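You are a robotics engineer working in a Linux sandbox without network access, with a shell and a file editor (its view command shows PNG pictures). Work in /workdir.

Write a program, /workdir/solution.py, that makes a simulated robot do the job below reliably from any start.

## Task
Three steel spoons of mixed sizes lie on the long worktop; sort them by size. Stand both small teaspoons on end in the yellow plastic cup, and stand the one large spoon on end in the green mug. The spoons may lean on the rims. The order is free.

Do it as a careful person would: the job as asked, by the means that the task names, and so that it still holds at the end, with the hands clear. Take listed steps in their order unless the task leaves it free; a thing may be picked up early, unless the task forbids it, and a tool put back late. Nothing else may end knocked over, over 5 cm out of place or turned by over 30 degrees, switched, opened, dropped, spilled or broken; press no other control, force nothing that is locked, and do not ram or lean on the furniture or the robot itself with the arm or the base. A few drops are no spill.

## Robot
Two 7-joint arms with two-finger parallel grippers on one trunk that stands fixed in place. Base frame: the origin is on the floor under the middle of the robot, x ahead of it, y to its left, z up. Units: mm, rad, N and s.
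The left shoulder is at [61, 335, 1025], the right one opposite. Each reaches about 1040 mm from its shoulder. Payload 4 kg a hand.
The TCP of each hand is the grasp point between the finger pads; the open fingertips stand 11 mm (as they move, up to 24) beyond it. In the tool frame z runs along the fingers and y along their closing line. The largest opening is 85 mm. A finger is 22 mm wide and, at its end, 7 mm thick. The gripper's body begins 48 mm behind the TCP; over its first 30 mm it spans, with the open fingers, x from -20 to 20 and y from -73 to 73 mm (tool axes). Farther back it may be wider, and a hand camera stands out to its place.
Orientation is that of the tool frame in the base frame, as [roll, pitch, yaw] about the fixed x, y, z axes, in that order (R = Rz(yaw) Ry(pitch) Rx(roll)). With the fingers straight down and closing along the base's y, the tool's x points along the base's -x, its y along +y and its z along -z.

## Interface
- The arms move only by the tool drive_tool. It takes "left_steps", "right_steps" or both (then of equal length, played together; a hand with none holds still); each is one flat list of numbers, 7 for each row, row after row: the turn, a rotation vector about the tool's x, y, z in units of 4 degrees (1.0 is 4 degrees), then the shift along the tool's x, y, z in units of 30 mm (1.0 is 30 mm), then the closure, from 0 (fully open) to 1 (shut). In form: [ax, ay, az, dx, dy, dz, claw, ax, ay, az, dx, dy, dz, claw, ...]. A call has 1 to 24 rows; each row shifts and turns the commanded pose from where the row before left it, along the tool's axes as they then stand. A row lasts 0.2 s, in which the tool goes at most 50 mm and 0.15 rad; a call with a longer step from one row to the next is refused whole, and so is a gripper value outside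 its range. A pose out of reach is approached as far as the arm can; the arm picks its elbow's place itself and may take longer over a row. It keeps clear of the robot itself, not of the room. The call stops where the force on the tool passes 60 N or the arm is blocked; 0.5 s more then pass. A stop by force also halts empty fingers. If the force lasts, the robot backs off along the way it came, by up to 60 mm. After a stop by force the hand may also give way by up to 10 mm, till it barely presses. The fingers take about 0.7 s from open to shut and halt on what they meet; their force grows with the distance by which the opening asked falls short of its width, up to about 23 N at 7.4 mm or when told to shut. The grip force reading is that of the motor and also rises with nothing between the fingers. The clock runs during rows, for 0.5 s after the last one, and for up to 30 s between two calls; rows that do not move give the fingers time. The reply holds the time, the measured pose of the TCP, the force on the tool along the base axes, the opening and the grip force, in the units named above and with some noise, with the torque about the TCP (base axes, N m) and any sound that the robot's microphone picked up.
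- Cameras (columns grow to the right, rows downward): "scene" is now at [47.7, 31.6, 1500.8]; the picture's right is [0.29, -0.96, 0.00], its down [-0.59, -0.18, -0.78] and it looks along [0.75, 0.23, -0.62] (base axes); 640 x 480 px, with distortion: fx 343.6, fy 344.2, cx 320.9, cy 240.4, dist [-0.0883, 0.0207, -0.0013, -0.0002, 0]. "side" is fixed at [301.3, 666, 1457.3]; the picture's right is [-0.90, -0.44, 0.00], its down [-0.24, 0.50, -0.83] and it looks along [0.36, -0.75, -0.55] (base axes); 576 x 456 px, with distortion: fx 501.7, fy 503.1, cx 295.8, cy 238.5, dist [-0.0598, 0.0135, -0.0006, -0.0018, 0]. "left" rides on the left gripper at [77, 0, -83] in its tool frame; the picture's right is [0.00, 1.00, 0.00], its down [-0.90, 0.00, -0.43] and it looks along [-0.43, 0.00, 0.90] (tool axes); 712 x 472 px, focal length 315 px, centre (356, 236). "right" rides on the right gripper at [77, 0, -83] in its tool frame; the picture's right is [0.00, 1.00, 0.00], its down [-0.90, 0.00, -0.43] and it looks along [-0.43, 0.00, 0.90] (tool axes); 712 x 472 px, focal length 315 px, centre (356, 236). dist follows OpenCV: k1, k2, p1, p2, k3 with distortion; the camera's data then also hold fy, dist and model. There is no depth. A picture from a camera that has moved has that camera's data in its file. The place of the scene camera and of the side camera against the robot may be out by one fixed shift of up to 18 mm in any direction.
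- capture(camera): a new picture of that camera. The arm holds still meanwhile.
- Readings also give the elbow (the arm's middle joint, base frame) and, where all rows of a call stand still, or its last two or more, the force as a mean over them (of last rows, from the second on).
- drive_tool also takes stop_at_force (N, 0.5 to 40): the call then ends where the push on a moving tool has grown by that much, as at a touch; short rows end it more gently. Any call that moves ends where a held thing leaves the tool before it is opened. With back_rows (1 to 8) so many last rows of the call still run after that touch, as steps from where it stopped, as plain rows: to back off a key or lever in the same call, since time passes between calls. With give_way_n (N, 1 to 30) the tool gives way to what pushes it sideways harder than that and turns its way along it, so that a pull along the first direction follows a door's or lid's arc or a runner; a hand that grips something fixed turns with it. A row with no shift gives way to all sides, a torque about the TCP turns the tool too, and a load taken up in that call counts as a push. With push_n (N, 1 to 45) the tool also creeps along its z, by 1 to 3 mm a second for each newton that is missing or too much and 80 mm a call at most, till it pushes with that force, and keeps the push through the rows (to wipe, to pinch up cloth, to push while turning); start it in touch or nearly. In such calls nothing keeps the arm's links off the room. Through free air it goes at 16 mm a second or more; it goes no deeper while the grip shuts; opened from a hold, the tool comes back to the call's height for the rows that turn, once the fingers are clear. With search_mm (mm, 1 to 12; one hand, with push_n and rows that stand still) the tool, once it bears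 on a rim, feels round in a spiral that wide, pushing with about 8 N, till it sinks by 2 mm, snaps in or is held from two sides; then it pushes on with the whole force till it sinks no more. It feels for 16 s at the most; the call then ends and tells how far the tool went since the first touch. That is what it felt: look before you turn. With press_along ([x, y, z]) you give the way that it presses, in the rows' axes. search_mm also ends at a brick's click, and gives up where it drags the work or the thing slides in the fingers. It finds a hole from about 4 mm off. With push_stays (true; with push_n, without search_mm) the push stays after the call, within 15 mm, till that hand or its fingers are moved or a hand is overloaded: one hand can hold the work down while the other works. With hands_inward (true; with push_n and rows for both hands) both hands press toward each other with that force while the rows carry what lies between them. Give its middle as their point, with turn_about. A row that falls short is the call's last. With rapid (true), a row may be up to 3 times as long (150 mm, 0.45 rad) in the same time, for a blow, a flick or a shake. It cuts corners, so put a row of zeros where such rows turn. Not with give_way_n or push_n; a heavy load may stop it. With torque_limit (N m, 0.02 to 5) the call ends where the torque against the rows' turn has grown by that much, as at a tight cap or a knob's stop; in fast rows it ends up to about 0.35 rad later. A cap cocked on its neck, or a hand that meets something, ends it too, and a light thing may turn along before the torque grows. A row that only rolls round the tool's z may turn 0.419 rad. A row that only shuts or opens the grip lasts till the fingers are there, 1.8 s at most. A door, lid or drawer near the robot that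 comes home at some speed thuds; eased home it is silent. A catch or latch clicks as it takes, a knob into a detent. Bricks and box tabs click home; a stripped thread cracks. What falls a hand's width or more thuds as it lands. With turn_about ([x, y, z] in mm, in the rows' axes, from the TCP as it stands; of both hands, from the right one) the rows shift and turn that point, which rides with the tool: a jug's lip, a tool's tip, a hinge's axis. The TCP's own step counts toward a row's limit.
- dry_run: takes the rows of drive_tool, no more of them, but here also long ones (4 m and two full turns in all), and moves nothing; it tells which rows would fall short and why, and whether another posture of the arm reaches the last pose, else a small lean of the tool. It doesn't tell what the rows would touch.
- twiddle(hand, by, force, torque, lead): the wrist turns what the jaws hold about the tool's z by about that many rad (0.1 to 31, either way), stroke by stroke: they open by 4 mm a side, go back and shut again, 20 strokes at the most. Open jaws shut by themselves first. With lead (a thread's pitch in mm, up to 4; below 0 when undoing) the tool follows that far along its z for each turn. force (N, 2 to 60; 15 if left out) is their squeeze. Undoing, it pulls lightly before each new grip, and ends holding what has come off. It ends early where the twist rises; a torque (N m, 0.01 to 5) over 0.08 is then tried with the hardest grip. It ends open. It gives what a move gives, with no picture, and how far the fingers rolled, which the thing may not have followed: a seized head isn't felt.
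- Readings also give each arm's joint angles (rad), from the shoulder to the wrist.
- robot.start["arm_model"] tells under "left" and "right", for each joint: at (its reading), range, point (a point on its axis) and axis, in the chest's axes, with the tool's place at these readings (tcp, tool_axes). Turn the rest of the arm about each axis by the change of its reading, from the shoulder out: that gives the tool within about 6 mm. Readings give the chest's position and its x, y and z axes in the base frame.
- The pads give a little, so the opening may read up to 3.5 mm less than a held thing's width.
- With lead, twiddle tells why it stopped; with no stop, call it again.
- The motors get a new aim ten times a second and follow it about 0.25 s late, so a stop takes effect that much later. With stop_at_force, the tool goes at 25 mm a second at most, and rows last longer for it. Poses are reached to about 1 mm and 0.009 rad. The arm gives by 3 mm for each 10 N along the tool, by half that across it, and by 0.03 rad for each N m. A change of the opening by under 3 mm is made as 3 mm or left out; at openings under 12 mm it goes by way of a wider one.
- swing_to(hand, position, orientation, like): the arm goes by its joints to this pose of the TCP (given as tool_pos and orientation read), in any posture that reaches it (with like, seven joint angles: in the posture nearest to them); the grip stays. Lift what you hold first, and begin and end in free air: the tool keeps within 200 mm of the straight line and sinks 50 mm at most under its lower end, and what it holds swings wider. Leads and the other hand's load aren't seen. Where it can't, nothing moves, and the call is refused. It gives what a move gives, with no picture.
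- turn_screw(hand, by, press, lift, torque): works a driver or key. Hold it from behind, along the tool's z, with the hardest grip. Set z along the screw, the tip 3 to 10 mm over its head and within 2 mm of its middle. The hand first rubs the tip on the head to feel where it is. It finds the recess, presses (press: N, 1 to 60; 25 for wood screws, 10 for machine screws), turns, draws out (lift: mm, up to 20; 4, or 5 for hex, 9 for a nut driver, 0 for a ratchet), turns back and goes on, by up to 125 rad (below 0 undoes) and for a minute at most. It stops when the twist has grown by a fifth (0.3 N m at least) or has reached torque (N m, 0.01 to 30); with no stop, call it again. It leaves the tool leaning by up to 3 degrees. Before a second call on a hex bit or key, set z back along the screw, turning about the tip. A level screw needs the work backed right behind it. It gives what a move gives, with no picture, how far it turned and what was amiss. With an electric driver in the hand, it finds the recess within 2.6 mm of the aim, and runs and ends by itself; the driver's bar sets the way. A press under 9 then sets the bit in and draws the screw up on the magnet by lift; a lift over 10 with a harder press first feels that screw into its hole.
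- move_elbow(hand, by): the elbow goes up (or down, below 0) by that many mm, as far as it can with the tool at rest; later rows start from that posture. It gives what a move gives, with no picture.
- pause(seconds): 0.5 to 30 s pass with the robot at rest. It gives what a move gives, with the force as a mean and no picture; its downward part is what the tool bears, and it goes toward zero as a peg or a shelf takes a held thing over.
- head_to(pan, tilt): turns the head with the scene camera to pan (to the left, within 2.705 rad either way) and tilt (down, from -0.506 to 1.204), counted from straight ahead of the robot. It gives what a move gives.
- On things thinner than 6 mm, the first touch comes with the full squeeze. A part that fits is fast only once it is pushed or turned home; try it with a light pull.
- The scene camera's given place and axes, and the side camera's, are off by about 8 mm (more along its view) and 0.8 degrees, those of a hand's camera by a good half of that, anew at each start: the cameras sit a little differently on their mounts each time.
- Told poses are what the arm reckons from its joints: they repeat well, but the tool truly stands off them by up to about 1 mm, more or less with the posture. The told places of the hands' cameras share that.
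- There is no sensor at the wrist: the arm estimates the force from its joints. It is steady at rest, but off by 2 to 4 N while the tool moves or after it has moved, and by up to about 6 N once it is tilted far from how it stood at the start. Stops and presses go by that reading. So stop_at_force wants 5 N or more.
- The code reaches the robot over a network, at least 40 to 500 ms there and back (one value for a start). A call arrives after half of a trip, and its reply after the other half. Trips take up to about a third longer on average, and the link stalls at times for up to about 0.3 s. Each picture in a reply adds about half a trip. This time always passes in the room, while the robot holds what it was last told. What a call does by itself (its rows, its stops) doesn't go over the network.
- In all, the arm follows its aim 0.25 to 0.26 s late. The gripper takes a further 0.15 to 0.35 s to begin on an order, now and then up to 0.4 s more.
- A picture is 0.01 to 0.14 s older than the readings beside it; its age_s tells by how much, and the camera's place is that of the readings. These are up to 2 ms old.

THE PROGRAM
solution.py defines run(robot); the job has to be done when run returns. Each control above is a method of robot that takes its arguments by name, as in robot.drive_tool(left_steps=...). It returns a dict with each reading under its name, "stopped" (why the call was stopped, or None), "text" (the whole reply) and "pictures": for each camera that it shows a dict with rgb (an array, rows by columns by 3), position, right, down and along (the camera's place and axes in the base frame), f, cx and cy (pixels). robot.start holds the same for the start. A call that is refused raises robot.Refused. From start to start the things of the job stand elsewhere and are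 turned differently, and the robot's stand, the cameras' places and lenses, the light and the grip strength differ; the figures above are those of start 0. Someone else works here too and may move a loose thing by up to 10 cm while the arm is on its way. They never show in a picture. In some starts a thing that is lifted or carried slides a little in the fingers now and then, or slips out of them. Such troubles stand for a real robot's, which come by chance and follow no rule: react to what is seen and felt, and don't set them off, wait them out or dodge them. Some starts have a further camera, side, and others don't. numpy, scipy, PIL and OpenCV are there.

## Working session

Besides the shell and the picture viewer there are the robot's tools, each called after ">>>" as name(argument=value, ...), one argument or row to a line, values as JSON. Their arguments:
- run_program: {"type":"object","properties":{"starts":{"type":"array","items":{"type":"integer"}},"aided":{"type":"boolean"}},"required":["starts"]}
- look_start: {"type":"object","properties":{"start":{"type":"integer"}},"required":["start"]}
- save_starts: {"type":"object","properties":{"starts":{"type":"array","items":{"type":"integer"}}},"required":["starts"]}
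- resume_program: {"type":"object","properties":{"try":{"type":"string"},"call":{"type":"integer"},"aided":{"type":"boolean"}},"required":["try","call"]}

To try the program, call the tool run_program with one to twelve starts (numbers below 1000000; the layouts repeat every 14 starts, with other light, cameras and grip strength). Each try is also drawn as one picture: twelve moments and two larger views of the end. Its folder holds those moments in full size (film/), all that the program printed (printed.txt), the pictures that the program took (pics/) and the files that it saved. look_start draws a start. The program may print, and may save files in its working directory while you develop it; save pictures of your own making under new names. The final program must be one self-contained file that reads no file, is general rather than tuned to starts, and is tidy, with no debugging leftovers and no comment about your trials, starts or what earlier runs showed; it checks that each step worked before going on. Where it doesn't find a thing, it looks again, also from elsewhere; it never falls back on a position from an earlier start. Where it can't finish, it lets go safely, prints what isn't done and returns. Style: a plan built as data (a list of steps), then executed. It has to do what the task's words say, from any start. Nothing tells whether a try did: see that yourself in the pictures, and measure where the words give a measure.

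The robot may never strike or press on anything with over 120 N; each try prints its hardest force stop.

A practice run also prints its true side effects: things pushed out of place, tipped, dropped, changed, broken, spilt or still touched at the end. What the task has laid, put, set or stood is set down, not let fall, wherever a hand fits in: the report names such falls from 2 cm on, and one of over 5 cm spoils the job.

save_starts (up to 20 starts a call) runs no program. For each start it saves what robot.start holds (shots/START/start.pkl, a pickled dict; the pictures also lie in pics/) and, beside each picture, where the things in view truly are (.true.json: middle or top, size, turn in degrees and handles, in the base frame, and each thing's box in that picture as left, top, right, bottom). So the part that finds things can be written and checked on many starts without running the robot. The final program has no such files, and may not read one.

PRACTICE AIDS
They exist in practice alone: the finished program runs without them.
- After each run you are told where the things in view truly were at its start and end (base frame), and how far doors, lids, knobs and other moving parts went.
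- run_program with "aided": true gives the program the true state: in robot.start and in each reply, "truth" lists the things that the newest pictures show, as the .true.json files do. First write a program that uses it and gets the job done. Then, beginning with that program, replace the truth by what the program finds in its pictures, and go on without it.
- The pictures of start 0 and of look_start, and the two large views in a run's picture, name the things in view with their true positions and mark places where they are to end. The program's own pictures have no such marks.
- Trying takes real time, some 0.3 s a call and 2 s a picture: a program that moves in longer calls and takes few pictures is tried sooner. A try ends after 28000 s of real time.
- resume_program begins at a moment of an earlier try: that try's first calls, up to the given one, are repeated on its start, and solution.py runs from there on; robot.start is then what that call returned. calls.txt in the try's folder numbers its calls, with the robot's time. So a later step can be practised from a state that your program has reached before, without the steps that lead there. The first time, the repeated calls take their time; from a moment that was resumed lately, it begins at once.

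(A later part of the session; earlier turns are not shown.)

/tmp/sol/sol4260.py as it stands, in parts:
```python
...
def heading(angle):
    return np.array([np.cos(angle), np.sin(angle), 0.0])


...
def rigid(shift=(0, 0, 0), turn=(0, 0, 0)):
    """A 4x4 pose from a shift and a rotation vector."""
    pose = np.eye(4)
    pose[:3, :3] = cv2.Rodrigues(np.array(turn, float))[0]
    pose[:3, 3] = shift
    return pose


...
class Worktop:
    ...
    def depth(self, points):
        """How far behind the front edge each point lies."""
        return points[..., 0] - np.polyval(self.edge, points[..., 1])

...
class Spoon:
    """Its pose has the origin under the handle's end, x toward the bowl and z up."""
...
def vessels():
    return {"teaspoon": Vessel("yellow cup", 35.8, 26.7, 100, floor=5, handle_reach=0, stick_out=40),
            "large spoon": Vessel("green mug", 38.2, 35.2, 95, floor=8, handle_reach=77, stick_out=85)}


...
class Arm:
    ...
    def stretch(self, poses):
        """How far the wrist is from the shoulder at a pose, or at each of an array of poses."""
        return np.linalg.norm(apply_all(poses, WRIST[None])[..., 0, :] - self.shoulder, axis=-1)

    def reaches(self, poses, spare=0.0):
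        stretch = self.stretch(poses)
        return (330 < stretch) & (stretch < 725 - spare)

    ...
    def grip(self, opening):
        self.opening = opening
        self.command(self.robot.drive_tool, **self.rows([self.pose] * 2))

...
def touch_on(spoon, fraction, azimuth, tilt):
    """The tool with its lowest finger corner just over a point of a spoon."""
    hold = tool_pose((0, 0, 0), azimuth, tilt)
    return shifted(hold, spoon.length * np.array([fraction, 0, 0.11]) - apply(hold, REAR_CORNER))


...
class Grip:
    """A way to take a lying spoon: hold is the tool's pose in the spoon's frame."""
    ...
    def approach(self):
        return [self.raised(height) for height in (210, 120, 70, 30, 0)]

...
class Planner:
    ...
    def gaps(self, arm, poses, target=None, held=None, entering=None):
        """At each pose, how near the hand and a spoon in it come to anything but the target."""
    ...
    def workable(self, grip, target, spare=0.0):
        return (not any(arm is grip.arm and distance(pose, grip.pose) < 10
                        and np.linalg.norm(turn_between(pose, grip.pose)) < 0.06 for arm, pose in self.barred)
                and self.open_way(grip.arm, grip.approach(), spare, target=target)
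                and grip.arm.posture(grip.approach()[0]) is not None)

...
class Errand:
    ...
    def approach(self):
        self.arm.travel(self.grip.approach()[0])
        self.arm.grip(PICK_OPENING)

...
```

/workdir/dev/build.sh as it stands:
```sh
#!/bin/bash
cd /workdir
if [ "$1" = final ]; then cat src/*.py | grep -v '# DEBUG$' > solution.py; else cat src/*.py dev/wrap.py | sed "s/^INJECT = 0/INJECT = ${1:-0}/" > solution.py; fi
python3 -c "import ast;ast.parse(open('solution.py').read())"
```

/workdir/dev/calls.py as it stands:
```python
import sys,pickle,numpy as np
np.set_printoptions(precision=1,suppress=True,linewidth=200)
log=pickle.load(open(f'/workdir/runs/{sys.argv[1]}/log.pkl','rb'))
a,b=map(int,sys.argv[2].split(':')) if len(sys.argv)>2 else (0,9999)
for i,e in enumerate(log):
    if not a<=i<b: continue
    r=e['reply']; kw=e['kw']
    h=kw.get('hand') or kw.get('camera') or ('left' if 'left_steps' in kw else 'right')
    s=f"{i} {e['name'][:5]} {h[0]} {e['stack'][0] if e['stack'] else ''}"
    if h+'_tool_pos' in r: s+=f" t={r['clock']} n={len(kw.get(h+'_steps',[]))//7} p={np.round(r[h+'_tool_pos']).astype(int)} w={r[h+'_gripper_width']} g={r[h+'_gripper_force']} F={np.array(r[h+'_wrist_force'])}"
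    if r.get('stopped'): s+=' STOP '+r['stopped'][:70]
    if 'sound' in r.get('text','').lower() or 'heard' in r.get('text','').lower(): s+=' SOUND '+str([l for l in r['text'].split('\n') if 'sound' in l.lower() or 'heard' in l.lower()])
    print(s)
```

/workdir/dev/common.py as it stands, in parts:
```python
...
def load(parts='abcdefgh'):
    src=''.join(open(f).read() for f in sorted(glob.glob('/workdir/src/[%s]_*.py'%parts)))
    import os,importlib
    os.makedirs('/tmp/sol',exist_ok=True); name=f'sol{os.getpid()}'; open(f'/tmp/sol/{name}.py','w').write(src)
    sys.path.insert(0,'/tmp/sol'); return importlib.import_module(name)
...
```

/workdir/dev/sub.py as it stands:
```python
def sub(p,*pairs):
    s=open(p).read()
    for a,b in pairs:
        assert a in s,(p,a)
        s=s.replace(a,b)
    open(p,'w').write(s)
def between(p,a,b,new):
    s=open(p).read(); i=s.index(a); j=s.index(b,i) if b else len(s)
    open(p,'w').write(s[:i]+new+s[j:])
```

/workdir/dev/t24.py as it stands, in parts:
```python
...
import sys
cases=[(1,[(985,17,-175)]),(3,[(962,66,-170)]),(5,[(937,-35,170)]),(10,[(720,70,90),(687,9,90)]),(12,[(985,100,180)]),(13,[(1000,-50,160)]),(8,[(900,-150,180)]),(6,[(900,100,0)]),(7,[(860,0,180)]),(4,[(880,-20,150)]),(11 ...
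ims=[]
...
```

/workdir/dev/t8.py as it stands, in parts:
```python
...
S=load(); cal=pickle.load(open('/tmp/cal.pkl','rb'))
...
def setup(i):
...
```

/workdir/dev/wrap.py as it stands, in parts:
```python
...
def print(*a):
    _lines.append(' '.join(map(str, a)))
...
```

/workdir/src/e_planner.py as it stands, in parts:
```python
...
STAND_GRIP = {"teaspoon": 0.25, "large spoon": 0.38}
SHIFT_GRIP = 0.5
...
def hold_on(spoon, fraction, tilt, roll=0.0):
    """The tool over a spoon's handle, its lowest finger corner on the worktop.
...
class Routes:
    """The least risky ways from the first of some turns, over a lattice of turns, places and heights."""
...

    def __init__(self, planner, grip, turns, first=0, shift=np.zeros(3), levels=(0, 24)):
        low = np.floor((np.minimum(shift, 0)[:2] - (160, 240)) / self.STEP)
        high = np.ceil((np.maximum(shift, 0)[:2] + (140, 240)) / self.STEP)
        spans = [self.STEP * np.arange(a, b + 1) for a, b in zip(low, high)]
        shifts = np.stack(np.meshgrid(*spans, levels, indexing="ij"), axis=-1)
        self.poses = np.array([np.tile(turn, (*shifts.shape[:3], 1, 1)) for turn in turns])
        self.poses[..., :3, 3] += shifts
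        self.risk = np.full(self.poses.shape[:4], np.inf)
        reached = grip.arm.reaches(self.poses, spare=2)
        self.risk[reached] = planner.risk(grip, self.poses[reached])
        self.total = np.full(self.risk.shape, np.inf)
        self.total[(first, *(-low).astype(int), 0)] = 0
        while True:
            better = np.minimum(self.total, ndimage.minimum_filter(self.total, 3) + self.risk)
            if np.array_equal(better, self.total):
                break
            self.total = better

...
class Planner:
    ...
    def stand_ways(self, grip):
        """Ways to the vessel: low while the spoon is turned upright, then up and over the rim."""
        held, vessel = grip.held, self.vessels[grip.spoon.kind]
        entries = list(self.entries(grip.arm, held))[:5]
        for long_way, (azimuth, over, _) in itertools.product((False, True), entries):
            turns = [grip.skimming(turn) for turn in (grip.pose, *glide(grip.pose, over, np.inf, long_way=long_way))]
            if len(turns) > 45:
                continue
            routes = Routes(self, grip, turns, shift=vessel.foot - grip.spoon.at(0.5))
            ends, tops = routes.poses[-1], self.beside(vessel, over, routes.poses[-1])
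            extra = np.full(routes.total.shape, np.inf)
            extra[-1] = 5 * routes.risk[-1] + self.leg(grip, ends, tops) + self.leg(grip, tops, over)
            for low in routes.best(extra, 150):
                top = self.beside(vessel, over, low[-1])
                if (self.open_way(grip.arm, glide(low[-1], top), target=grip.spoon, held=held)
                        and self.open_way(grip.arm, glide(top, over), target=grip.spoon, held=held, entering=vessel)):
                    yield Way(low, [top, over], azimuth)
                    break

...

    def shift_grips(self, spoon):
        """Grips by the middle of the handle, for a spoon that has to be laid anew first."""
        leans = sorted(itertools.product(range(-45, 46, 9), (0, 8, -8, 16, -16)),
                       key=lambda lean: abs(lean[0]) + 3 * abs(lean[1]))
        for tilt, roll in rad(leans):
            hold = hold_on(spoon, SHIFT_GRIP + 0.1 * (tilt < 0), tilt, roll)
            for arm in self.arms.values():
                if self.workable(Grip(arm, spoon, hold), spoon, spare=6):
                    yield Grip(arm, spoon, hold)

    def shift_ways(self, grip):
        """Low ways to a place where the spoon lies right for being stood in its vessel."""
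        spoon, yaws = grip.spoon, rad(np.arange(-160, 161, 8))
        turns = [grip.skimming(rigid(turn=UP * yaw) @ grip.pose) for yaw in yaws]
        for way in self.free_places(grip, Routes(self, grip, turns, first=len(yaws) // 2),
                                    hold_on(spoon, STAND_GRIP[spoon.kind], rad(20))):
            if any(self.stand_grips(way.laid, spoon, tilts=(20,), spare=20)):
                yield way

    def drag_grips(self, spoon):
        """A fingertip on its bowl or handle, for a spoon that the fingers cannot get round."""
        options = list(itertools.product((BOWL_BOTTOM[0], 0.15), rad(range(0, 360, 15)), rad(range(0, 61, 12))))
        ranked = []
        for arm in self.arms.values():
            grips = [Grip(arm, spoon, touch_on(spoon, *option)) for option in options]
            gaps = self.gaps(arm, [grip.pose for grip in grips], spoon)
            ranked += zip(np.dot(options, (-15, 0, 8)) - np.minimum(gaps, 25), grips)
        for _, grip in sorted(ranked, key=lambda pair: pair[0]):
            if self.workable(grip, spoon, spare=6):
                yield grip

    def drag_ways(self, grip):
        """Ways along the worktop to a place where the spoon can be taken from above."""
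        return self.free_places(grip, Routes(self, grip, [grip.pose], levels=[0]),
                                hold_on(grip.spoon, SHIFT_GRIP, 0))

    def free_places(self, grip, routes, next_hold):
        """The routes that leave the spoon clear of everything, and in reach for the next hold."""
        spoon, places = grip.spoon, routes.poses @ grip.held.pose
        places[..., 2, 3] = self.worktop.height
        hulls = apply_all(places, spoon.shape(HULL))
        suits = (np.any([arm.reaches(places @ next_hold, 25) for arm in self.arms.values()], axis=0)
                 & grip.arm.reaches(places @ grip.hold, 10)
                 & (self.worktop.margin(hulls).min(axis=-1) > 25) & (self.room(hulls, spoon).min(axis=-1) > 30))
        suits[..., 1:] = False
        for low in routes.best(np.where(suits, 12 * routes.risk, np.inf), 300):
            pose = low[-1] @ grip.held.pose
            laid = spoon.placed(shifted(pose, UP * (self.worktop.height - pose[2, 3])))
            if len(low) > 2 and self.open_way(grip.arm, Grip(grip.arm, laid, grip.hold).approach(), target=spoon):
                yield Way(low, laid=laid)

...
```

View /workdir/v/a.png

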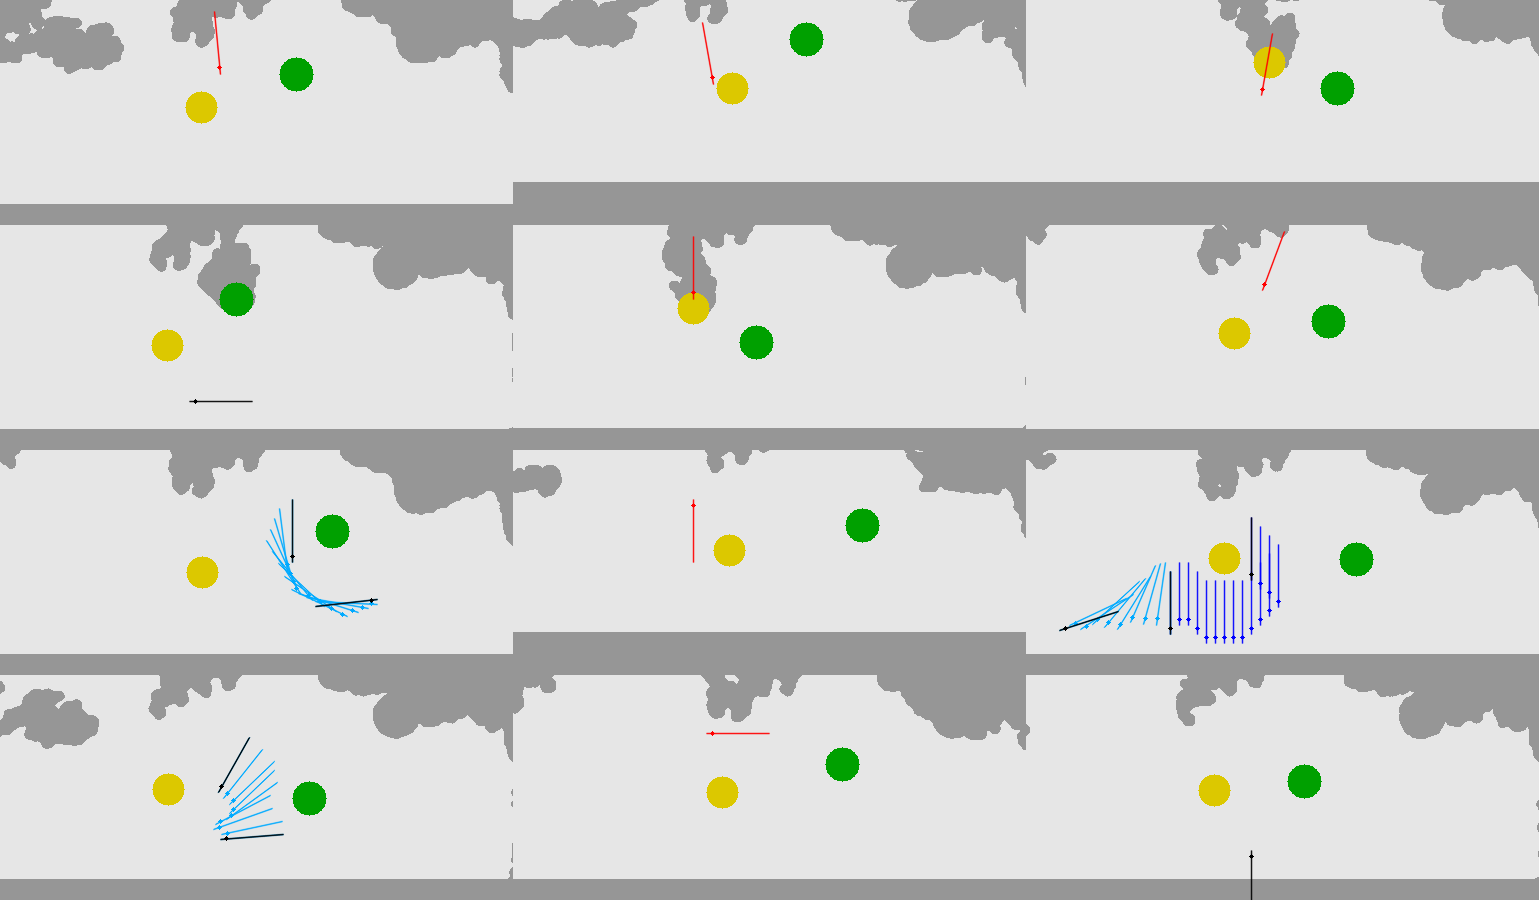

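```bash
cd /workdir && cat > dev/t25.py <<'E'
from t8 import *
cases=[(1,(985,17,-175)),(3,(962,66,-170)),(13,(1000,-50,160)),(6,(900,100,0)),(11,(950,0,90))]
for i,(x,y,a) in cases:
    job=setup(i); z=job.worktop.height; P=job.planner
    sp=S.Spoon('teaspoon',S.rigid([x,y,z],S.UP*np.radians(a))@S.rigid((-70,0,0))); job.lying[:]=[sp]
    print(i,z,[v.foot for v in job.vessels.values()])
    options=list(itertools.product((0.84,0.5,0.15),np.radians(range(0,360,15)),np.radians(range(0,73,6))))
    for arm in job.arms.values():
        rows=[]
        for o in options:
            g=S.Grip(arm,sp,S.touch_on(sp,*o)); ap=g.approach()
            if arm.reaches(ap,6).all():
                rows.append((P.gaps(arm,ap,sp).min(),o[0],*np.degrees(o[1:]),arm.stretch(ap).max(),P.workable(g,sp,6)))
        rows.sort(reverse=True); print(arm.hand,len(rows),np.array(rows[:3]))
E
time python3 dev/t25.py
```

```text
1 790.3207411966829 [array([842.03,  52.13, 790.32]), array([ 914.95, -159.89,  790.32])]
left 35 [[-11.76   0.5  135.    66.   707.18   0.  ]
 [-13.47   0.5  135.    72.   699.6    0.  ]
 [-25.     0.84 120.    72.   705.83   0.  ]]
right 26 [[ 13.59   0.5  210.    66.   708.42   1.  ]
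 [ 11.61   0.84 225.    66.   700.81   1.  ]
 [  8.72   0.84 225.    60.   711.22   1.  ]]
3 789.6713087430469 [array([884.09,  13.01, 789.67]), array([ 992.22, -152.47,  789.67])]
left 58 [[ 16.94   0.5  120.    66.   715.84   1.  ]
 [ 16.94   0.15 135.    66.   715.47   1.  ]
 [  6.49   0.15 150.    60.   706.33   1.  ]]
right 30 [[-20.     0.84 165.    72.   692.17   0.  ]
 [-20.     0.84 165.    66.   697.94   0.  ]
 [-20.     0.84 165.    60.   707.97   0.  ]]
13 789.2625561573807 [array([837.8 ,  37.33, 789.26]), array([ 865.52, -172.48,  789.26])]
left 13 [[-16.62   0.84 195.    60.   705.08   0.  ]
 [-18.57   0.84 195.    66.   692.34   0.  ]
 [-19.64   0.84 195.    72.   684.35   0.  ]]
right 27 [[ 17.28   0.5  210.    60.   704.9    1.  ]
 [ 15.86   0.84 225.    48.   709.24   1.  ]
 [ 14.43   0.84 225.    54.   685.56   1.  ]]
6 790.1858644664298 [array([855.68,  17.97, 790.19]), array([ 913.02, -277.62,  790.19])]
left 124 [[ 39.4    0.84 315.    54.   705.76   1.  ]
 [ 34.78   0.5  300.    54.   711.17   1.  ]
 [ 33.17   0.5  315.    54.   658.29   1.  ]]
right 55 [[ 18.7    0.15   0.    60.   671.09   1.  ]
 [ 17.3    0.15   0.    54.   685.27   1.  ]
 [ 16.94   0.15   0.    66.   661.05   1.  ]]
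11 789.9633090076682 [array([819.51,  33.55, 789.96]), array([ 881.51, -232.31,  789.96])]
left 52 [[  4.55   0.15 270.    66.   709.05   0.  ]
 [  4.31   0.84 225.    54.   713.04   0.  ]
 [  2.83   0.84 225.    60.   698.3    0.  ]]
right 55 [[ 37.12   0.15 300.    48.   698.41   1.  ]
 [ 36.32   0.15 300.    54.   675.39   1.  ]
 [ 32.46   0.15 300.    60.   657.51   1.  ]]
real	0m11.227s
user	0m10.749s
sys	0m1.104s
```

```bash
cd /workdir && python3 - <<'E'
import sys; sys.path.insert(0,'dev')
from sub import *
sub('src/e_planner.py',
("def __init__(self, planner, grip, turns, first=0, shift=np.zeros(3), levels=(0, 24)):\n        low",
 "def __init__(self, planner, grip, turns, goal, first=0, levels=(0, 24)):\n        shift = goal - grip.spoon.at(0.5)\n        low"),
("Routes(self, grip, turns, shift=vessel.foot - grip.spoon.at(0.5))","Routes(self, grip, turns, vessel.foot)"),
("""        for way in self.free_places(grip, Routes(self, grip, turns, first=len(yaws) // 2),
                                    hold_on(spoon, STAND_GRIP[spoon.kind], rad(20))):""",
"""        routes = Routes(self, grip, turns, self.nearer(spoon), first=len(yaws) // 2)
        for way in self.free_places(grip, routes, hold_on(spoon, STAND_GRIP[spoon.kind], rad(20))):"""),
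("""        return self.free_places(grip, Routes(self, grip, [grip.pose], levels=[0]),
                                hold_on(grip.spoon, SHIFT_GRIP, 0))
""","""        routes = Routes(self, grip, [grip.pose], self.nearer(grip.spoon), levels=[0])
        return self.free_places(grip, routes, hold_on(grip.spoon, SHIFT_GRIP, 0))

    def nearer(self, spoon):
        \"\"\"The place in front of a spoon that lies a hand's length behind the worktop's edge.\"\"\"
        return spoon.at(0.5) - heading(0) * (self.worktop.depth(spoon.at(0.5)) - 180)
"""),
("rad(range(0, 61, 12))","rad(range(0, 67, 11))"),
)
sub('dev/t24.py',("(5,[(937,-35,170)])","(5,[(937,75,170)])"),("(12,[(985,100,180)])","(12,[(985,0,180)])"))
E
time python3 dev/t24.py
```

```text
1 [(985, 17, -175)] | drag r [-40 -40] 0s n14 | shift r [0 0] 0s n10 | stand r [20  0] 0s n23
3 [(962, 66, -170)] NOGRIP 0s
5 [(937, 75, 170)] | shift l [-36   0] 0s n13 | stand l [20  0] 0s n22
10 [(720, 70, 90), (687, 9, 90)] | stand r [20  0] 1s n27
12 [(985, 0, 180)] NOGRIP 0s
13 [(1000, -50, 160)] NOGRIP 0s
8 [(900, -150, 180)] | shift r [-36   6] 0s n11 | stand r [20  0] 0s n23
6 [(900, 100, 0)] NOGRIP 0s
7 [(860, 0, 180)] | drag r [-24 -45] 0s n16 | shift l [0 0] 0s n10 | stand l [20  0] 0s n26
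4 [(880, -20, 150)] | shift l [-36   0] 0s n9 | stand r [20  0] 0s n30
11 [(950, 0, 90)] | drag r [ 10 -42] 0s n12 | stand r [20  0] 0s n29
9 [(620, 0, 0)] | stand r [20  0] 1s n30
real	0m37.239s
user	0m35.890s
sys	0m2.261s
```

View /workdir/v/a.png

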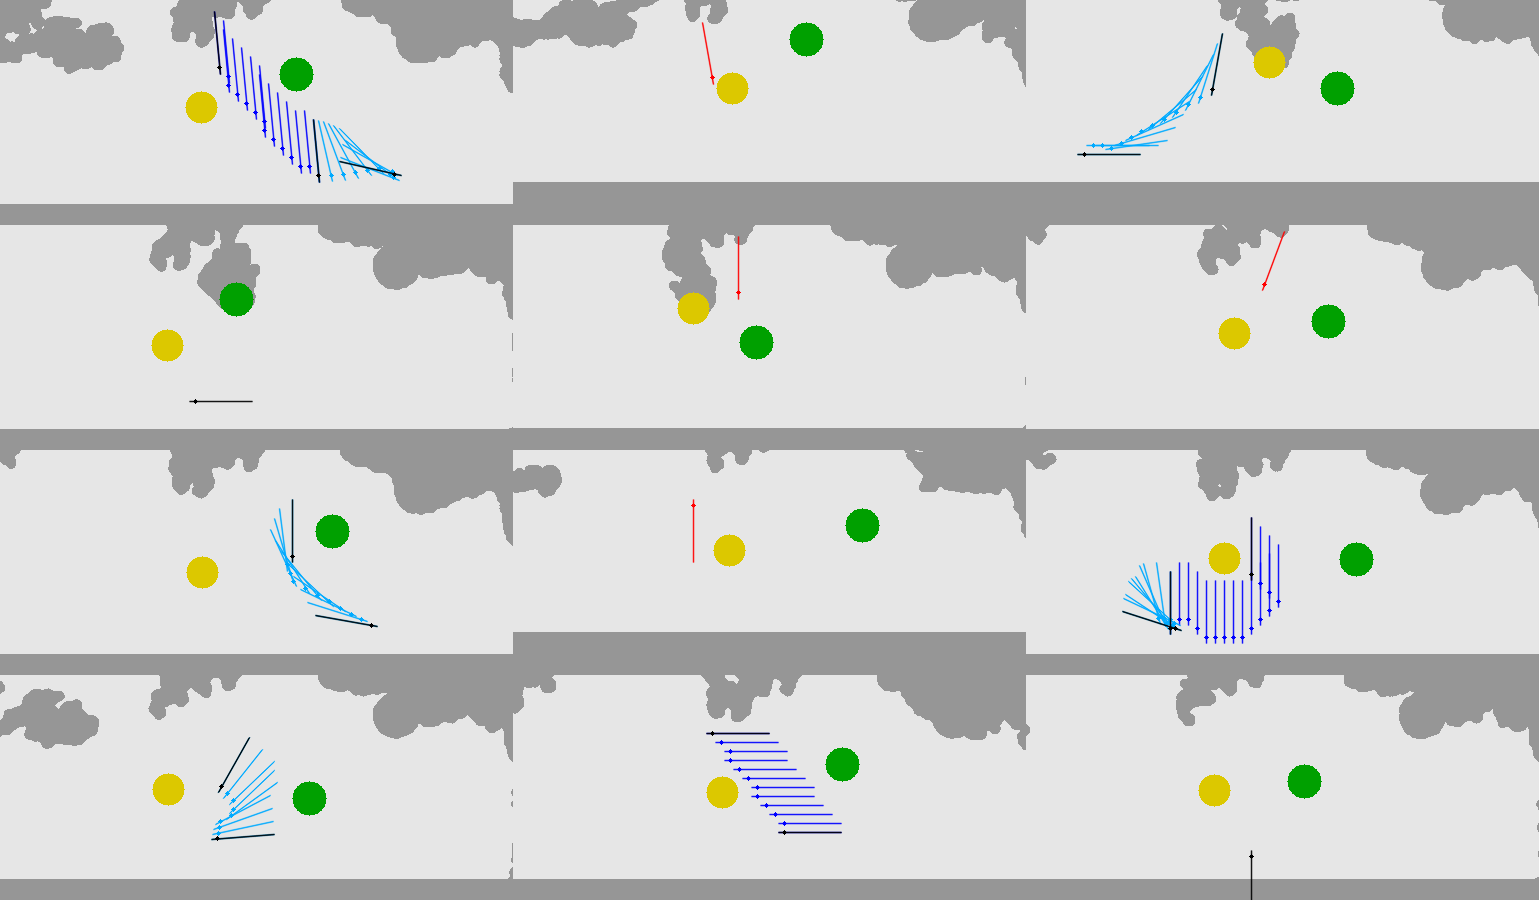

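```bash
cd /workdir && python3 - <<'E'
import sys; sys.path.insert(0,'dev')
from sub import *
sub('src/e_planner.py',
("def shift_grips(self, spoon):","def shift_grips(self, spoon, target=None):"),
("if self.workable(Grip(arm, spoon, hold), spoon, spare=6):","if self.workable(Grip(arm, spoon, hold), target or spoon, spare=6):"),
("self.free_places(grip, routes, hold_on(spoon, STAND_GRIP[spoon.kind], rad(20))):","self.free_places(grip, routes, [hold_on(spoon, STAND_GRIP[spoon.kind], rad(20))]):"),
("""        return self.free_places(grip, routes, hold_on(grip.spoon, SHIFT_GRIP, 0))
""","""        holds = [hold_on(grip.spoon, SHIFT_GRIP, tilt) for tilt in rad([0, 18, -18])]
        for way in self.free_places(grip, routes, holds):
            if any(self.shift_grips(way.laid, grip.spoon)):
                yield way
"""),
("def free_places(self, grip, routes, next_hold):","def free_places(self, grip, routes, next_holds):"),
("and in reach for the next hold.","and in reach for one of these holds."),
("""        suits = (np.any([arm.reaches(places @ next_hold, 25) for arm in self.arms.values()], axis=0)
""","""        suits = (np.any([arm.reaches(places @ hold, 25) for arm in self.arms.values() for hold in next_holds], axis=0)
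"""),
)
E
time python3 dev/t24.py
```

```text
1 [(985, 17, -175)] | drag r [-40 -40] 0s n11 | shift r [-9  0] 0s n11 | stand r [20  0] 0s n23
3 [(962, 66, -170)] | drag l [-40  40] 0s n9 | shift l [-9  0] 0s n11 | stand l [20  0] 1s n24
5 [(937, 75, 170)] | shift l [-36   0] 0s n13 | stand l [20  0] 0s n22
10 [(720, 70, 90), (687, 9, 90)] | stand r [20  0] 1s n27
12 [(985, 0, 180)] NOGRIP 0s
13 [(1000, -50, 160)] NOGRIP 0s
8 [(900, -150, 180)] | shift r [-36   6] 1s n11 | stand r [20  0] 0s n23
6 [(900, 100, 0)] | drag l [ 35 -35] 0s n7 | stand l [20  0] 1s n31
7 [(860, 0, 180)] | drag r [-24 -45] 0s n6 | shift r [-9  0] 0s n10 | stand r [20  0] 1s n26
4 [(880, -20, 150)] | shift l [-36   0] 0s n9 | stand r [20  0] 1s n30
11 [(950, 0, 90)] | drag r [ 10 -42] 0s n11 | stand r [20  0] 1s n29
9 [(620, 0, 0)] | stand r [20  0] 1s n30
real	0m45.374s
user	0m39.820s
sys	0m3.018s
```

```bash
cd /workdir && dev/build.sh && grep -n "^INJECT" solution.py
```

```text
1417:INJECT = 0
```

>>> run_program(
  starts=[2,7,12,24],
  aided=true,
)

```text
start 2: the program ran to its end; ended at 350 s after 134 calls; force stops 0; side effects: none; picture: runs/012_start2/film.png
truly, at the start (base frame, mm): teaspoon middle [786.0, 224.0, 797.0], turned -81.0 degrees; plastic cup middle [944.0, 14.0, 840.0], turned 75.0 degrees; spoon middle [770.0, 20.0, 799.0], turned -90.0 degrees; mug middle [811.0, -202.0, 837.0], turned -139.0 degrees; teaspoon middle [690.0, -75.0, 797.0], turned 94.0 degrees
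truly, at the end (base frame, mm): teaspoon middle [961.0, 6.0, 860.0], turned 154.0 degrees; plastic cup middle [944.0, 14.0, 840.0], turned 75.0 degrees; spoon middle [842.0, -210.0, 873.0], turned 130.0 degrees; mug middle [811.0, -202.0, 837.0], turned -139.0 degrees; teaspoon middle [953.0, 19.0, 856.0], turned -173.0 degrees
truly, parts that move: top drawer slides from 0 (shut) to 400 (open) mm: 0 at the start, 0 to 0 on the way, 0 at the end; middle drawer slides from 0 (shut) to 400 (open) mm: 0 at the start, 0 to 0 on the way, 0 at the end; filter cupboard door turns from 0 (shut) to 88 (open) degrees: 0 at the start, 0 to 0 on the way, 0 at the end
 0 retries

start 7: the program ran to its end; ended at 2925 s after 840 calls; force stops 0; side effects: none; picture: runs/012_start7/film.png
truly, at the start (base frame, mm): teaspoon middle [691.0, 372.0, 797.0], turned -72.0 degrees; plastic cup middle [840.0, 60.0, 840.0], turned 85.0 degrees; spoon middle [708.0, -37.0, 799.0], turned 48.0 degrees; mug middle [821.0, -238.0, 837.0], turned -175.0 degrees; teaspoon middle [823.0, -383.0, 797.0], turned 148.0 degrees
truly, at the end (base frame, mm): teaspoon middle [853.0, 53.0, 858.0], turned 156.0 degrees; plastic cup middle [840.0, 60.0, 840.0], turned 85.0 degrees; spoon middle [783.0, -152.0, 847.0], turned 120.0 degrees; mug middle [821.0, -238.0, 837.0], turned -175.0 degrees; teaspoon middle [858.0, 58.0, 860.0], turned -166.0 degrees
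truly, parts that move: top drawer slides from 0 (shut) to 400 (open) mm: 0 at the start, 0 to 0 on the way, 0 at the end; middle drawer slides from 0 (shut) to 400 (open) mm: 0 at the start, 0 to 0 on the way, 0 at the end; kettle switch turns from 0 (shut) to 14 (open) degrees: 0 at the start, 0 to 0 on the way, 0 at the end; kettle lid turns from 0 (shut) to 82 (open) degrees: -0 at the start, -0 to -0 on the way, -0 at the end; corner cupboard door turns from 0 (shut) to 80 (open) degrees: 0 at the start, 0 to 0 on the way, 0 at the end; filter cupboard door turns from 0 (shut) to 88 (open) degrees: 0 at the start, 0 to 0 on the way, 0 at the end; kitchen scale tare button slides from 0 (shut) to 2 (open) mm: -0 at the start, -0 to -0 on the way, -0 at the end
Not done: 0 of 1 large spoon(s) in the green mug. 24 retries

start 12: the program ran to its end; ended at 456 s after 152 calls; force stops 0; side effects: none; picture: runs/012_start12/film.png
truly, at the start (base frame, mm): teaspoon middle [707.0, 356.0, 797.0], turned 153.0 degrees; plastic cup middle [892.0, 99.0, 840.0], turned 158.0 degrees; spoon middle [695.0, 78.0, 799.0], turned -29.0 degrees; mug middle [817.0, -58.0, 837.0], turned -93.0 degrees; teaspoon middle [718.0, -240.0, 797.0], turned 166.0 degrees
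truly, at the end (base frame, mm): teaspoon middle [911.0, 93.0, 860.0], turned 155.0 degrees; plastic cup middle [892.0, 99.0, 840.0], turned 158.0 degrees; spoon middle [844.0, -46.0, 873.0], turned 160.0 degrees; mug middle [817.0, -58.0, 837.0], turned -93.0 degrees; teaspoon middle [905.0, 105.0, 858.0], turned -160.0 degrees
truly, parts that move: top drawer slides from 0 (shut) to 400 (open) mm: 0 at the start, 0 to 0 on the way, 0 at the end; middle drawer slides from 0 (shut) to 400 (open) mm: 0 at the start, 0 to 0 on the way, 0 at the end; kitchen scale tare button slides from 0 (shut) to 2 (open) mm: -0 at the start, -0 to -0 on the way, -0 at the end; filter cupboard door turns from 0 (shut) to 88 (open) degrees: 0 at the start, 0 to 0 on the way, 0 at the end
 0 retries

start 24: the program ran to its end; ended at 518 s after 181 calls; force stops 0; side effects: none; picture: runs/012_start24/film.png
truly, at the start (base frame, mm): teaspoon middle [731.0, 289.0, 797.0], turned 176.0 degrees; plastic cup middle [813.0, 129.0, 840.0], turned -114.0 degrees; spoon middle [720.0, 70.0, 799.0], turned -90.0 degrees; mug middle [921.0, -10.0, 837.0], turned 74.0 degrees; teaspoon middle [640.0, -32.0, 797.0], turned -88.0 degrees
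truly, at the end (base frame, mm): teaspoon middle [827.0, 128.0, 858.0], turned 174.0 degrees; plastic cup middle [813.0, 129.0, 840.0], turned -114.0 degrees; spoon middle [943.0, -30.0, 873.0], turned -179.0 degrees; mug middle [921.0, -10.0, 837.0], turned 75.0 degrees; teaspoon middle [831.0, 122.0, 860.0], turned 162.0 degrees
truly, parts that move: filter cupboard door turns from 0 (shut) to 88 (open) degrees: 0 at the start, 0 to 0 on the way, 0 at the end; top drawer slides from 0 (shut) to 400 (open) mm: 0 at the start, 0 to 0 on the way, 0 at the end; kitchen scale tare button slides from 0 (shut) to 2 (open) mm: -0 at the start, -0 to -0 on the way, -0 at the end; middle drawer slides from 0 (shut) to 400 (open) mm: 0 at the start, 0 to 0 on the way, 0 at the end
 1 retries
```

```bash
cd /workdir && grep -v LOCATE runs/012_start7/debug.txt | cut -c1-200 | head -90; echo ------; grep -v LOCATE runs/012_start24/debug.txt | cut -c1-200
```

```text
SURVEY [('tea', 691, 371, 0.96), ('lar', 709, -36, 0.93), ('tea', 822, -382, 0.82)]
PLAN teaspoon stand left [691. 371. 801.] [20. -0.]
AIM 70 1.22 [ 0.5 -0.3  0. ]
WAY 26 -19.0 [724. 193. 915.]
AIM 18 1.24 [0. 0. 0.]
PINCH 8.1 23.4
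HOLD 0.99
Trying again with a teaspoon: the spoon slipped out.
SURVEY [('lar', 708, -36, 0.94), ('tea', 822, -382, 0.83), ('tea', 792, 190, 0.75)]
PLAN teaspoon shift right [ 822. -382.  801.] [-18.   0.]
AIM 70 1.04 [0. 0. 0.]
WAY 7 0.0 [ 700. -331.  827.]
AIM 18 1.14 [0.2 0.3 0. ]
PINCH 6.4 23.4
AIM 70 1.01 [-1.  -0.7  0. ]
PLAN teaspoon stand right [ 701. -343.  801.] [20. -0.]
AIM 70 1.15 [ 1.2 -0.5  0. ]
WAY 24 27.0 [ 715. -147.  915.]
AIM 18 -0.02 [-0.   3.4  0. ]
Trying again with a teaspoon: the spoon is not where it was.
SURVEY [('lar', 708, -36, 0.92), ('tea', 792, 190, 0.76), ('tea', 655, -407, 0.71)]
PLAN teaspoon stand right [ 655. -407.  801.] [20. -0.]
AIM 70 0.97 [1.8 1.5 0. ]
WAY 24 27.0 [ 710. -149.  915.]
AIM 18 0.94 [-0.6 -0.6  0. ]
PINCH 8.1 23.6
HOLD 0.86
HANG 0.67 0.25 [  3. -14.]
HANG 0.74 0.7 [-9.  0.]
LOWER 1.1 2.9
CONFIRM 0.61 4.0
PLAN teaspoon shift left [792. 190. 801.] [-9.  0.]
AIM 70 0.92 [-0.4 -0.1  0. ]
WAY 8 0.0 [709. 163. 826.]
AIM 18 1.0 [5.5 1.6 0. ]
PINCH 6.4 22.2
AIM 70 1.07 [ 1.3 -0.6  0. ]
PLAN teaspoon stand left [713. 169. 801.] [20. -0.]
AIM 70 1.18 [-0.8 -4.   0. ]
WAY 22 -19.0 [725. 208. 915.]
AIM 18 1.31 [0. 0. 0.]
PINCH 8.1 23.5
HOLD 0.99
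Trying again with a teaspoon: the spoon slipped out.
SURVEY [('lar', 708, -37, 0.95), ('tea', 753, 204, 0.92)]
PLAN teaspoon shift left [753. 204. 801.] [ 0. -0.]
AIM 70 1.02 [ 0.8 -0.4  0. ]
WAY 3 0.0 [712. 153. 825.]
AIM 18 0.96 [-0.1  1.   0. ]
PINCH 5.6 22.0
AIM 70 1.11 [ 0.9 -1.5  0. ]
PLAN teaspoon stand left [715. 162. 801.] [20. -0.]
AIM 70 1.19 [-0.4  0.1  0. ]
WAY 23 -19.0 [708. 205. 915.]
AIM 18 1.24 [0. 0. 0.]
PINCH 8.1 23.4
HOLD 1.09
Trying again with a teaspoon: the spoon slipped out.
SURVEY [('lar', 708, -36, 0.93), ('tea', 739, 201, 0.83)]
PLAN teaspoon stand left [739. 201. 801.] [10. -0.]
AIM 70 1.14 [0. 0. 0.]
WAY 22 -19.0 [712. 204. 910.]
AIM 18 1.27 [0.2 0.5 0. ]
PINCH 8.1 24.4
HOLD 1.14
HANG 0.33 0.33 [0. 2.]
LOWER 1.0 8.1
CONFIRM 0.61 272.0
PLAN large spoon stand right [708. -36. 805.] [20. -0.]
AIM 70 1.04 [0.3 0.3 0. ]
WAY 28 7.0 [ 721. -157.  926.]
AIM 18 1.11 [0.7 0.1 0. ]
PINCH 8.8 23.8
HOLD 0.75
Trying again with a large spoon: the spoon slipped out.
SURVEY []
SURVEY [('larF', 811, -155, 0.76)]
PLAN large spoon shift left [ 811. -155.  796.] [-36.   0.]
AIM 70 0.28 [-0.8  3.8  0. ]
Trying again with a large spoon: the spoon is not where it was.
SURVEY []
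SURVEY [('larF', 809, -155, 0.7)]
PLAN large spoon shift right [ 809. -155.  796.] [-27.   0.]
AIM 70 0.12 [1.8 1.6 0. ]
Trying again with a large spoon: the spoon is not where it was.
SURVEY []
SURVEY [('larF', 810, -155, 0.73)]
PLAN large spoon shift right [ 810. -155.  796.] [-27.   0.]
AIM 70 0.12 [-2.8  6.9  0. ]
Trying again with a large spoon: the spoon is not where it was.
------
SURVEY [('tea', 730, 288, 0.96), ('lar', 719, 68, 0.96), ('tea', 639, -33, 0.85)]
PLAN teaspoon stand left [639. -33. 801.] [20. -0.]
AIM 70 1.07 [-1. -0.  0.]
WAY 28 -15.0 [711. -91. 914.]
AIM 18 0.05 [-5.1  1.9  0. ]
Trying again with a teaspoon: the spoon is not where it was.
SURVEY [('tea', 730, 288, 0.99), ('lar', 720, 68, 0.86), ('tea', 668, 23, 0.84)]
PLAN teaspoon stand left [668.  23. 801.] [20. -0.]
AIM 70 1.03 [-1.5  0.8  0. ]
WAY 24 -15.0 [719. -94. 914.]
AIM 18 0.98 [ 0.5 -1.1  0. ]
PINCH 8.0 33.5
HOLD 0.87
HANG 0.4 0.4 [ 0. -2.]
LOWER 1.2 8.0
CONFIRM 0.66 336.0
PLAN teaspoon shift left [730. 288. 801.] [-9.  0.]
AIM 70 1.06 [ 0.1 -0.   0. ]
WAY 10 0.0 [709. 475. 826.]
AIM 18 1.05 [0.  0.4 0. ]
PINCH 6.4 31.4
AIM 70 1.21 [-2.9 -0.4  0. ]
PLAN teaspoon stand left [708. 467. 801.] [20. -0.]
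AIM 70 1.24 [2.  2.1 0. ]
WAY 18 -15.0 [722. 272. 914.]
AIM 18 1.25 [-0.1  0.5  0. ]
PINCH 8.0 32.8
HOLD 0.8
HANG 0.43 0.43 [0. 0.]
LOWER 0.7 8.0
CONFIRM 0.49 268.0
PLAN large spoon shift left [720.  68. 804.] [0. 8.]
AIM 70 1.08 [-1.6 -0.   0. ]
WAY 3 0.0 [698.  16. 827.]
AIM 18 1.17 [0. 0. 0.]
PINCH 6.4 31.1
AIM 70 1.07 [-0.4 -1.   0. ]
PLAN large spoon stand left [698.  27. 804.] [20. -0.]
AIM 70 1.22 [0. 0. 0.]
WAY 25 -8.0 [ 731. -152.  925.]
AIM 18 1.14 [-0.1 -0.   0. ]
PINCH 8.8 32.3
HOLD 0.98
HANG 0.54 0.54 [-3. -2.]
LOWER 0.9 8.8
CONFIRM 0.58 348.0
SURVEY []
Done: 2 of 2 teaspoon(s) in the yellow cup.
Done: 1 of 1 large spoon(s) in the green mug.
```

View /workdir/runs/012_start7/film.png

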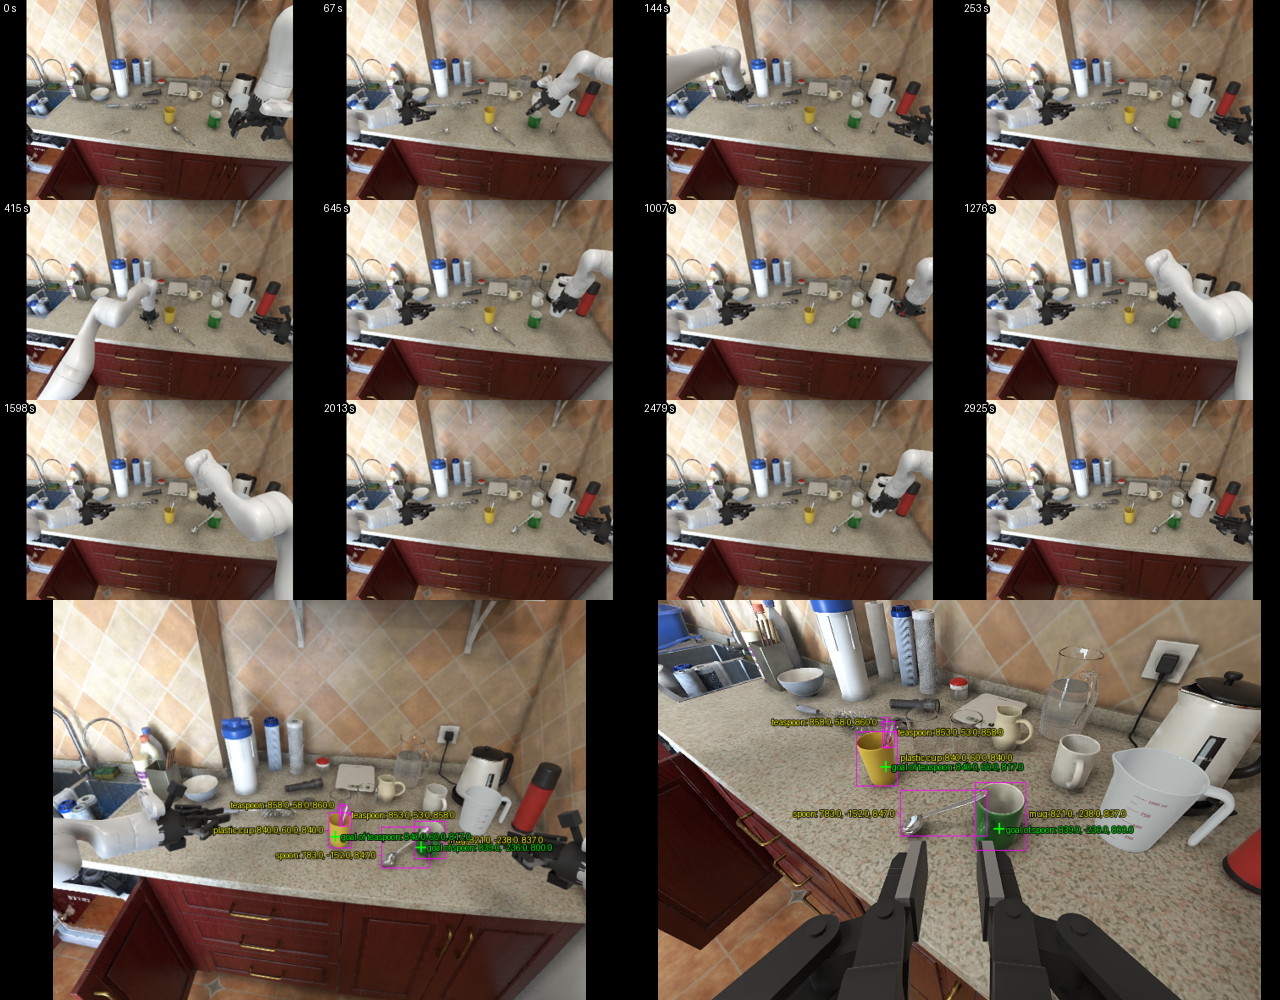

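```bash
cd /workdir && python3 dev/calls.py 012_start7 0:330 | grep -v "tour\|park\|captu\|dry_r" | cut -c1-230 | grep -B3 -A1 "STOP\|SOUND" | head -70; python3 - <<'E'
import pickle
log=pickle.load(open('/workdir/runs/012_start7/log.pkl','rb'))
for e in log:
    if e['reply'].get('stopped') and 'left the tool' in e['reply']['stopped']: print(e['reply']['text'][:900]); break
E
```

```text
31 drive l pinch t=115.6 n=9 p=[681 402 816] w=24.4 g=1.1 F=[-1.3 -0.2  4.7]
32 drive l pinch t=117.0 n=2 p=[681 402 816] w=8.1 g=23.4 F=[-2.  -0.6  5.1]
34 drive l take_along t=118.5 n=3 p=[681 402 825] w=8.1 g=24.0 F=[ 0.3 -0.7 -1.9]
35 drive l take_along t=123.5 n=24 p=[730 200 911] w=0.0 g=18.0 F=[ 0.   2.1 -0.8] STOP stopped in row 23 (left hand): the held thing left the tool; the comma
36 drive l abandon t=124.9 n=2 p=[730 200 911] w=24.1 g=0.1 F=[ 0.   2.2 -0.6]
--
163 drive l pinch t=453.5 n=9 p=[721 197 816] w=24.1 g=0.0 F=[ 2.6 -0.9  1.1]
164 drive l pinch t=455.1 n=2 p=[721 197 817] w=8.1 g=23.5 F=[ 0.4 -0.9  3.4]
166 drive l take_along t=456.6 n=3 p=[722 197 825] w=8.1 g=24.3 F=[ 0.2 -0.2 -2.4]
167 drive l take_along t=458.2 n=21 p=[763 234 838] w=0.0 g=19.8 F=[-0.8  0.9 -1.8] STOP stopped in row 6 (left hand): the held thing left the tool; the comman
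168 drive l abandon t=459.6 n=2 p=[763 234 838] w=24.1 g=0.1 F=[-1.4  1.8 -1.1]
--
218 drive l pinch t=587.6 n=8 p=[722 194 816] w=24.1 g=0.1 F=[-0.5  0.3  2.3]
219 drive l pinch t=589.2 n=2 p=[722 194 817] w=8.1 g=23.4 F=[-0.8  0.9  3.3]
221 drive l take_along t=590.7 n=3 p=[720 194 825] w=8.1 g=23.8 F=[ 0.6  0.2 -3. ]
222 drive l take_along t=592.2 n=22 p=[746 233 836] w=0.0 g=19.2 F=[ 1.8  0.9 -1.3] STOP stopped in row 5 (left hand): the held thing left the tool; the comman
223 drive l abandon t=593.6 n=2 p=[746 233 837] w=24.1 g=0.1 F=[ 1.3  1.  -1.9]
--
279 drive r pinch t=734.6 n=9 p=[696 -51 816] w=23.7 g=0.1 F=[-1.6  2.6  4.3]
280 drive r pinch t=736.2 n=2 p=[696 -53 817] w=8.8 g=23.8 F=[-0.6 -1.1  4.1]
282 drive r take_along t=737.9 n=3 p=[694 -48 825] w=8.8 g=23.3 F=[-1.9  0.5 -0.8]
283 drive r take_along t=743.6 n=24 p=[ 743 -102  921] w=0.0 g=19.2 F=[-1.4  1.1  0.9] STOP stopped in row 24 (right hand): the held thing left the tool; the comm
284 drive r abandon t=745.0 n=2 p=[ 743 -102  921] w=24.1 g=0.1 F=[-1.5  1.1  0.8]
clock: 123.5
left_tool_pos: [729.9, 200.0, 911.2]
left_orientation: [-2.787, 0.836, -3.058]
left_wrist_force: [0.0, 2.1, -0.8]
left_wrist_torque: [-0.14, -0.37, -0.15]
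left_gripper_width: 0.0
left_gripper_force: 18.0
left_joint angles: [-0.066, 0.681, -0.23, 1.826, 0.492, -0.234, 2.637]
left_elbow: [322.9, 353.2, 1353.1]
right_tool_pos: [580.4, -329.9, 1080.4]
right_orientation: [3.14, -1.259, 0.611]
right_wrist_force: [-1.0, 0.4, -0.7]
right_wrist_torque: [-0.03, -0.12, -0.1]
right_gripper_width: 85.2
right_gripper_force: 0.0
right_joint angles: [-1.246, 0.504, -0.946, 2.138, -1.628, 0.649, 2.508]
right_elbow: [116.0, -521.1, 1396.1]
left joints allow a turn about the tool's z of: [3.142, -6.283]
chest position: [-0.1, -0.0, 1024.7]
chest axes: [[1.0, 0.0, 0.0], [0.0, 1.0, 0.0], [0.0, 0.0, 1.0]]
head pan, tilt: [0.122, 0.614]
stopped in row 23 (left hand): the held thing left the tool; 
```

```bash
cd /workdir && for r in runs/0{08,09,10,11,12}_start*; do python3 - $r <<'E'
import pickle,sys,numpy as np
try: log=pickle.load(open(sys.argv[1]+'/log.pkl','rb'))
except Exception as x: print(sys.argv[1],'nolog'); sys.exit()
o=[];g=[]
for i,e in enumerate(log):
    r=e['reply']
    if e['name']!='drive_tool': continue
    h='left' if 'left_steps' in e['kw'] else 'right'
    if e['stack'] and e['stack'][0] in('pinch',) and r[h+'_gripper_force']>3: g.append(round(r[h+'_gripper_force']))
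    if r.get('stopped') and 'left the tool' in r['stopped'] and 'injected' not in r['stopped']: o.append((i,h[0],e['stack'][1] if len(e['stack'])>1 else '',len(e['kw'][h+'_steps'])//7,round(r['clock']-[x for x in log[:i] if 'clock' in x['reply']][-1]['reply']['clock'],1),np.round(r[h+'_tool_pos']).astype(int).tolist()))
print(sys.argv[1][5:],g,o)
E
done
```

```text
008_start2 [] [(62, 'r', 'stand', 24, 2.1, [698, -110, 878])]
008_start3 [] []
008_start4 [] []
008_start5 [] []
008_start6 [] [(113, 'l', 'stand', 24, 6.1, [756, 328, 847]), (170, 'l', 'stand', 24, 3.9, [758, 275, 930])]
008_start7 [] [(82, 'r', 'stand', 24, 1.3, [728, -418, 848]), (146, 'r', 'stand', 24, 1.7, [695, -65, 883])]
009_start0 [23, 21, 23, 22, 23] []
009_start2 [37, 37, 34, 37, 36, 37, 37, 37] [(35, 'l', 'carry', 24, 2.0, [848, 190, 834]), (163, 'l', 'carry', 24, 2.9, [855, 97, 850])]
010_start1 [34, 31, 34, 33, 34] []
010_start10 [29, 27, 29, 28, 29] []
010_start11 [20, 20, 21, 21] []
010_start12 [36, 39, 37, 39, 39] []
010_start13 [25, 23, 24, 24, 25] []
010_start3 [39, 38, 39] []
010_start4 [20, 20, 18, 20] []
010_start5 [26, 25, 26, 26] []
010_start6 [9, 41, 39, 41, 41] []
010_start7 [24, 22, 23, 23, 24, 22, 22, 24, 24] [(65, 'l', 'carry', 24, 5.3, [810, 158, 912]), (168, 'r', 'stand', 24, 3.5, [732, -176, 841]), (202, 'r', 'carry', 9, 1.6, [737, -138, 827])]
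010_start8 [39, 38, 38, 38, 39] []
010_start9 [35, 33, 35, 34] []
011_start14 [24, 22, 24] []
011_start15 [26, 25, 26, 25, 26] [(91, 'r', 'carry', 21, 3.4, [810, -103, 892])]
011_start17 [25, 25, 25] []
011_start19 [36, 34, 36, 34, 36, 36] []
011_start22 [37, 35, 38, 36, 38, 37, 38] []
011_start24 [5] []
011_start26 [26, 28, 26, 28, 27] []
011_start27 [19, 18, 19, 20, 19] []
012_start12 [36, 39, 36, 39, 39] []
012_start2 [37, 37, 36, 37] []
012_start24 [34, 31, 33, 31, 32] []
012_start7 [23, 23, 24, 22, 24, 22, 23, 24, 24] [(35, 'l', 'carry', 24, 5.0, [730, 200, 911]), (167, 'l', 'carry', 21, 1.6, [763, 234, 838]), (222, 'l', 'carry', 22, 1.5, [746, 233, 836]), (283, 'r', 'carry', 24, 5.7, [743, -102, 921])]
```

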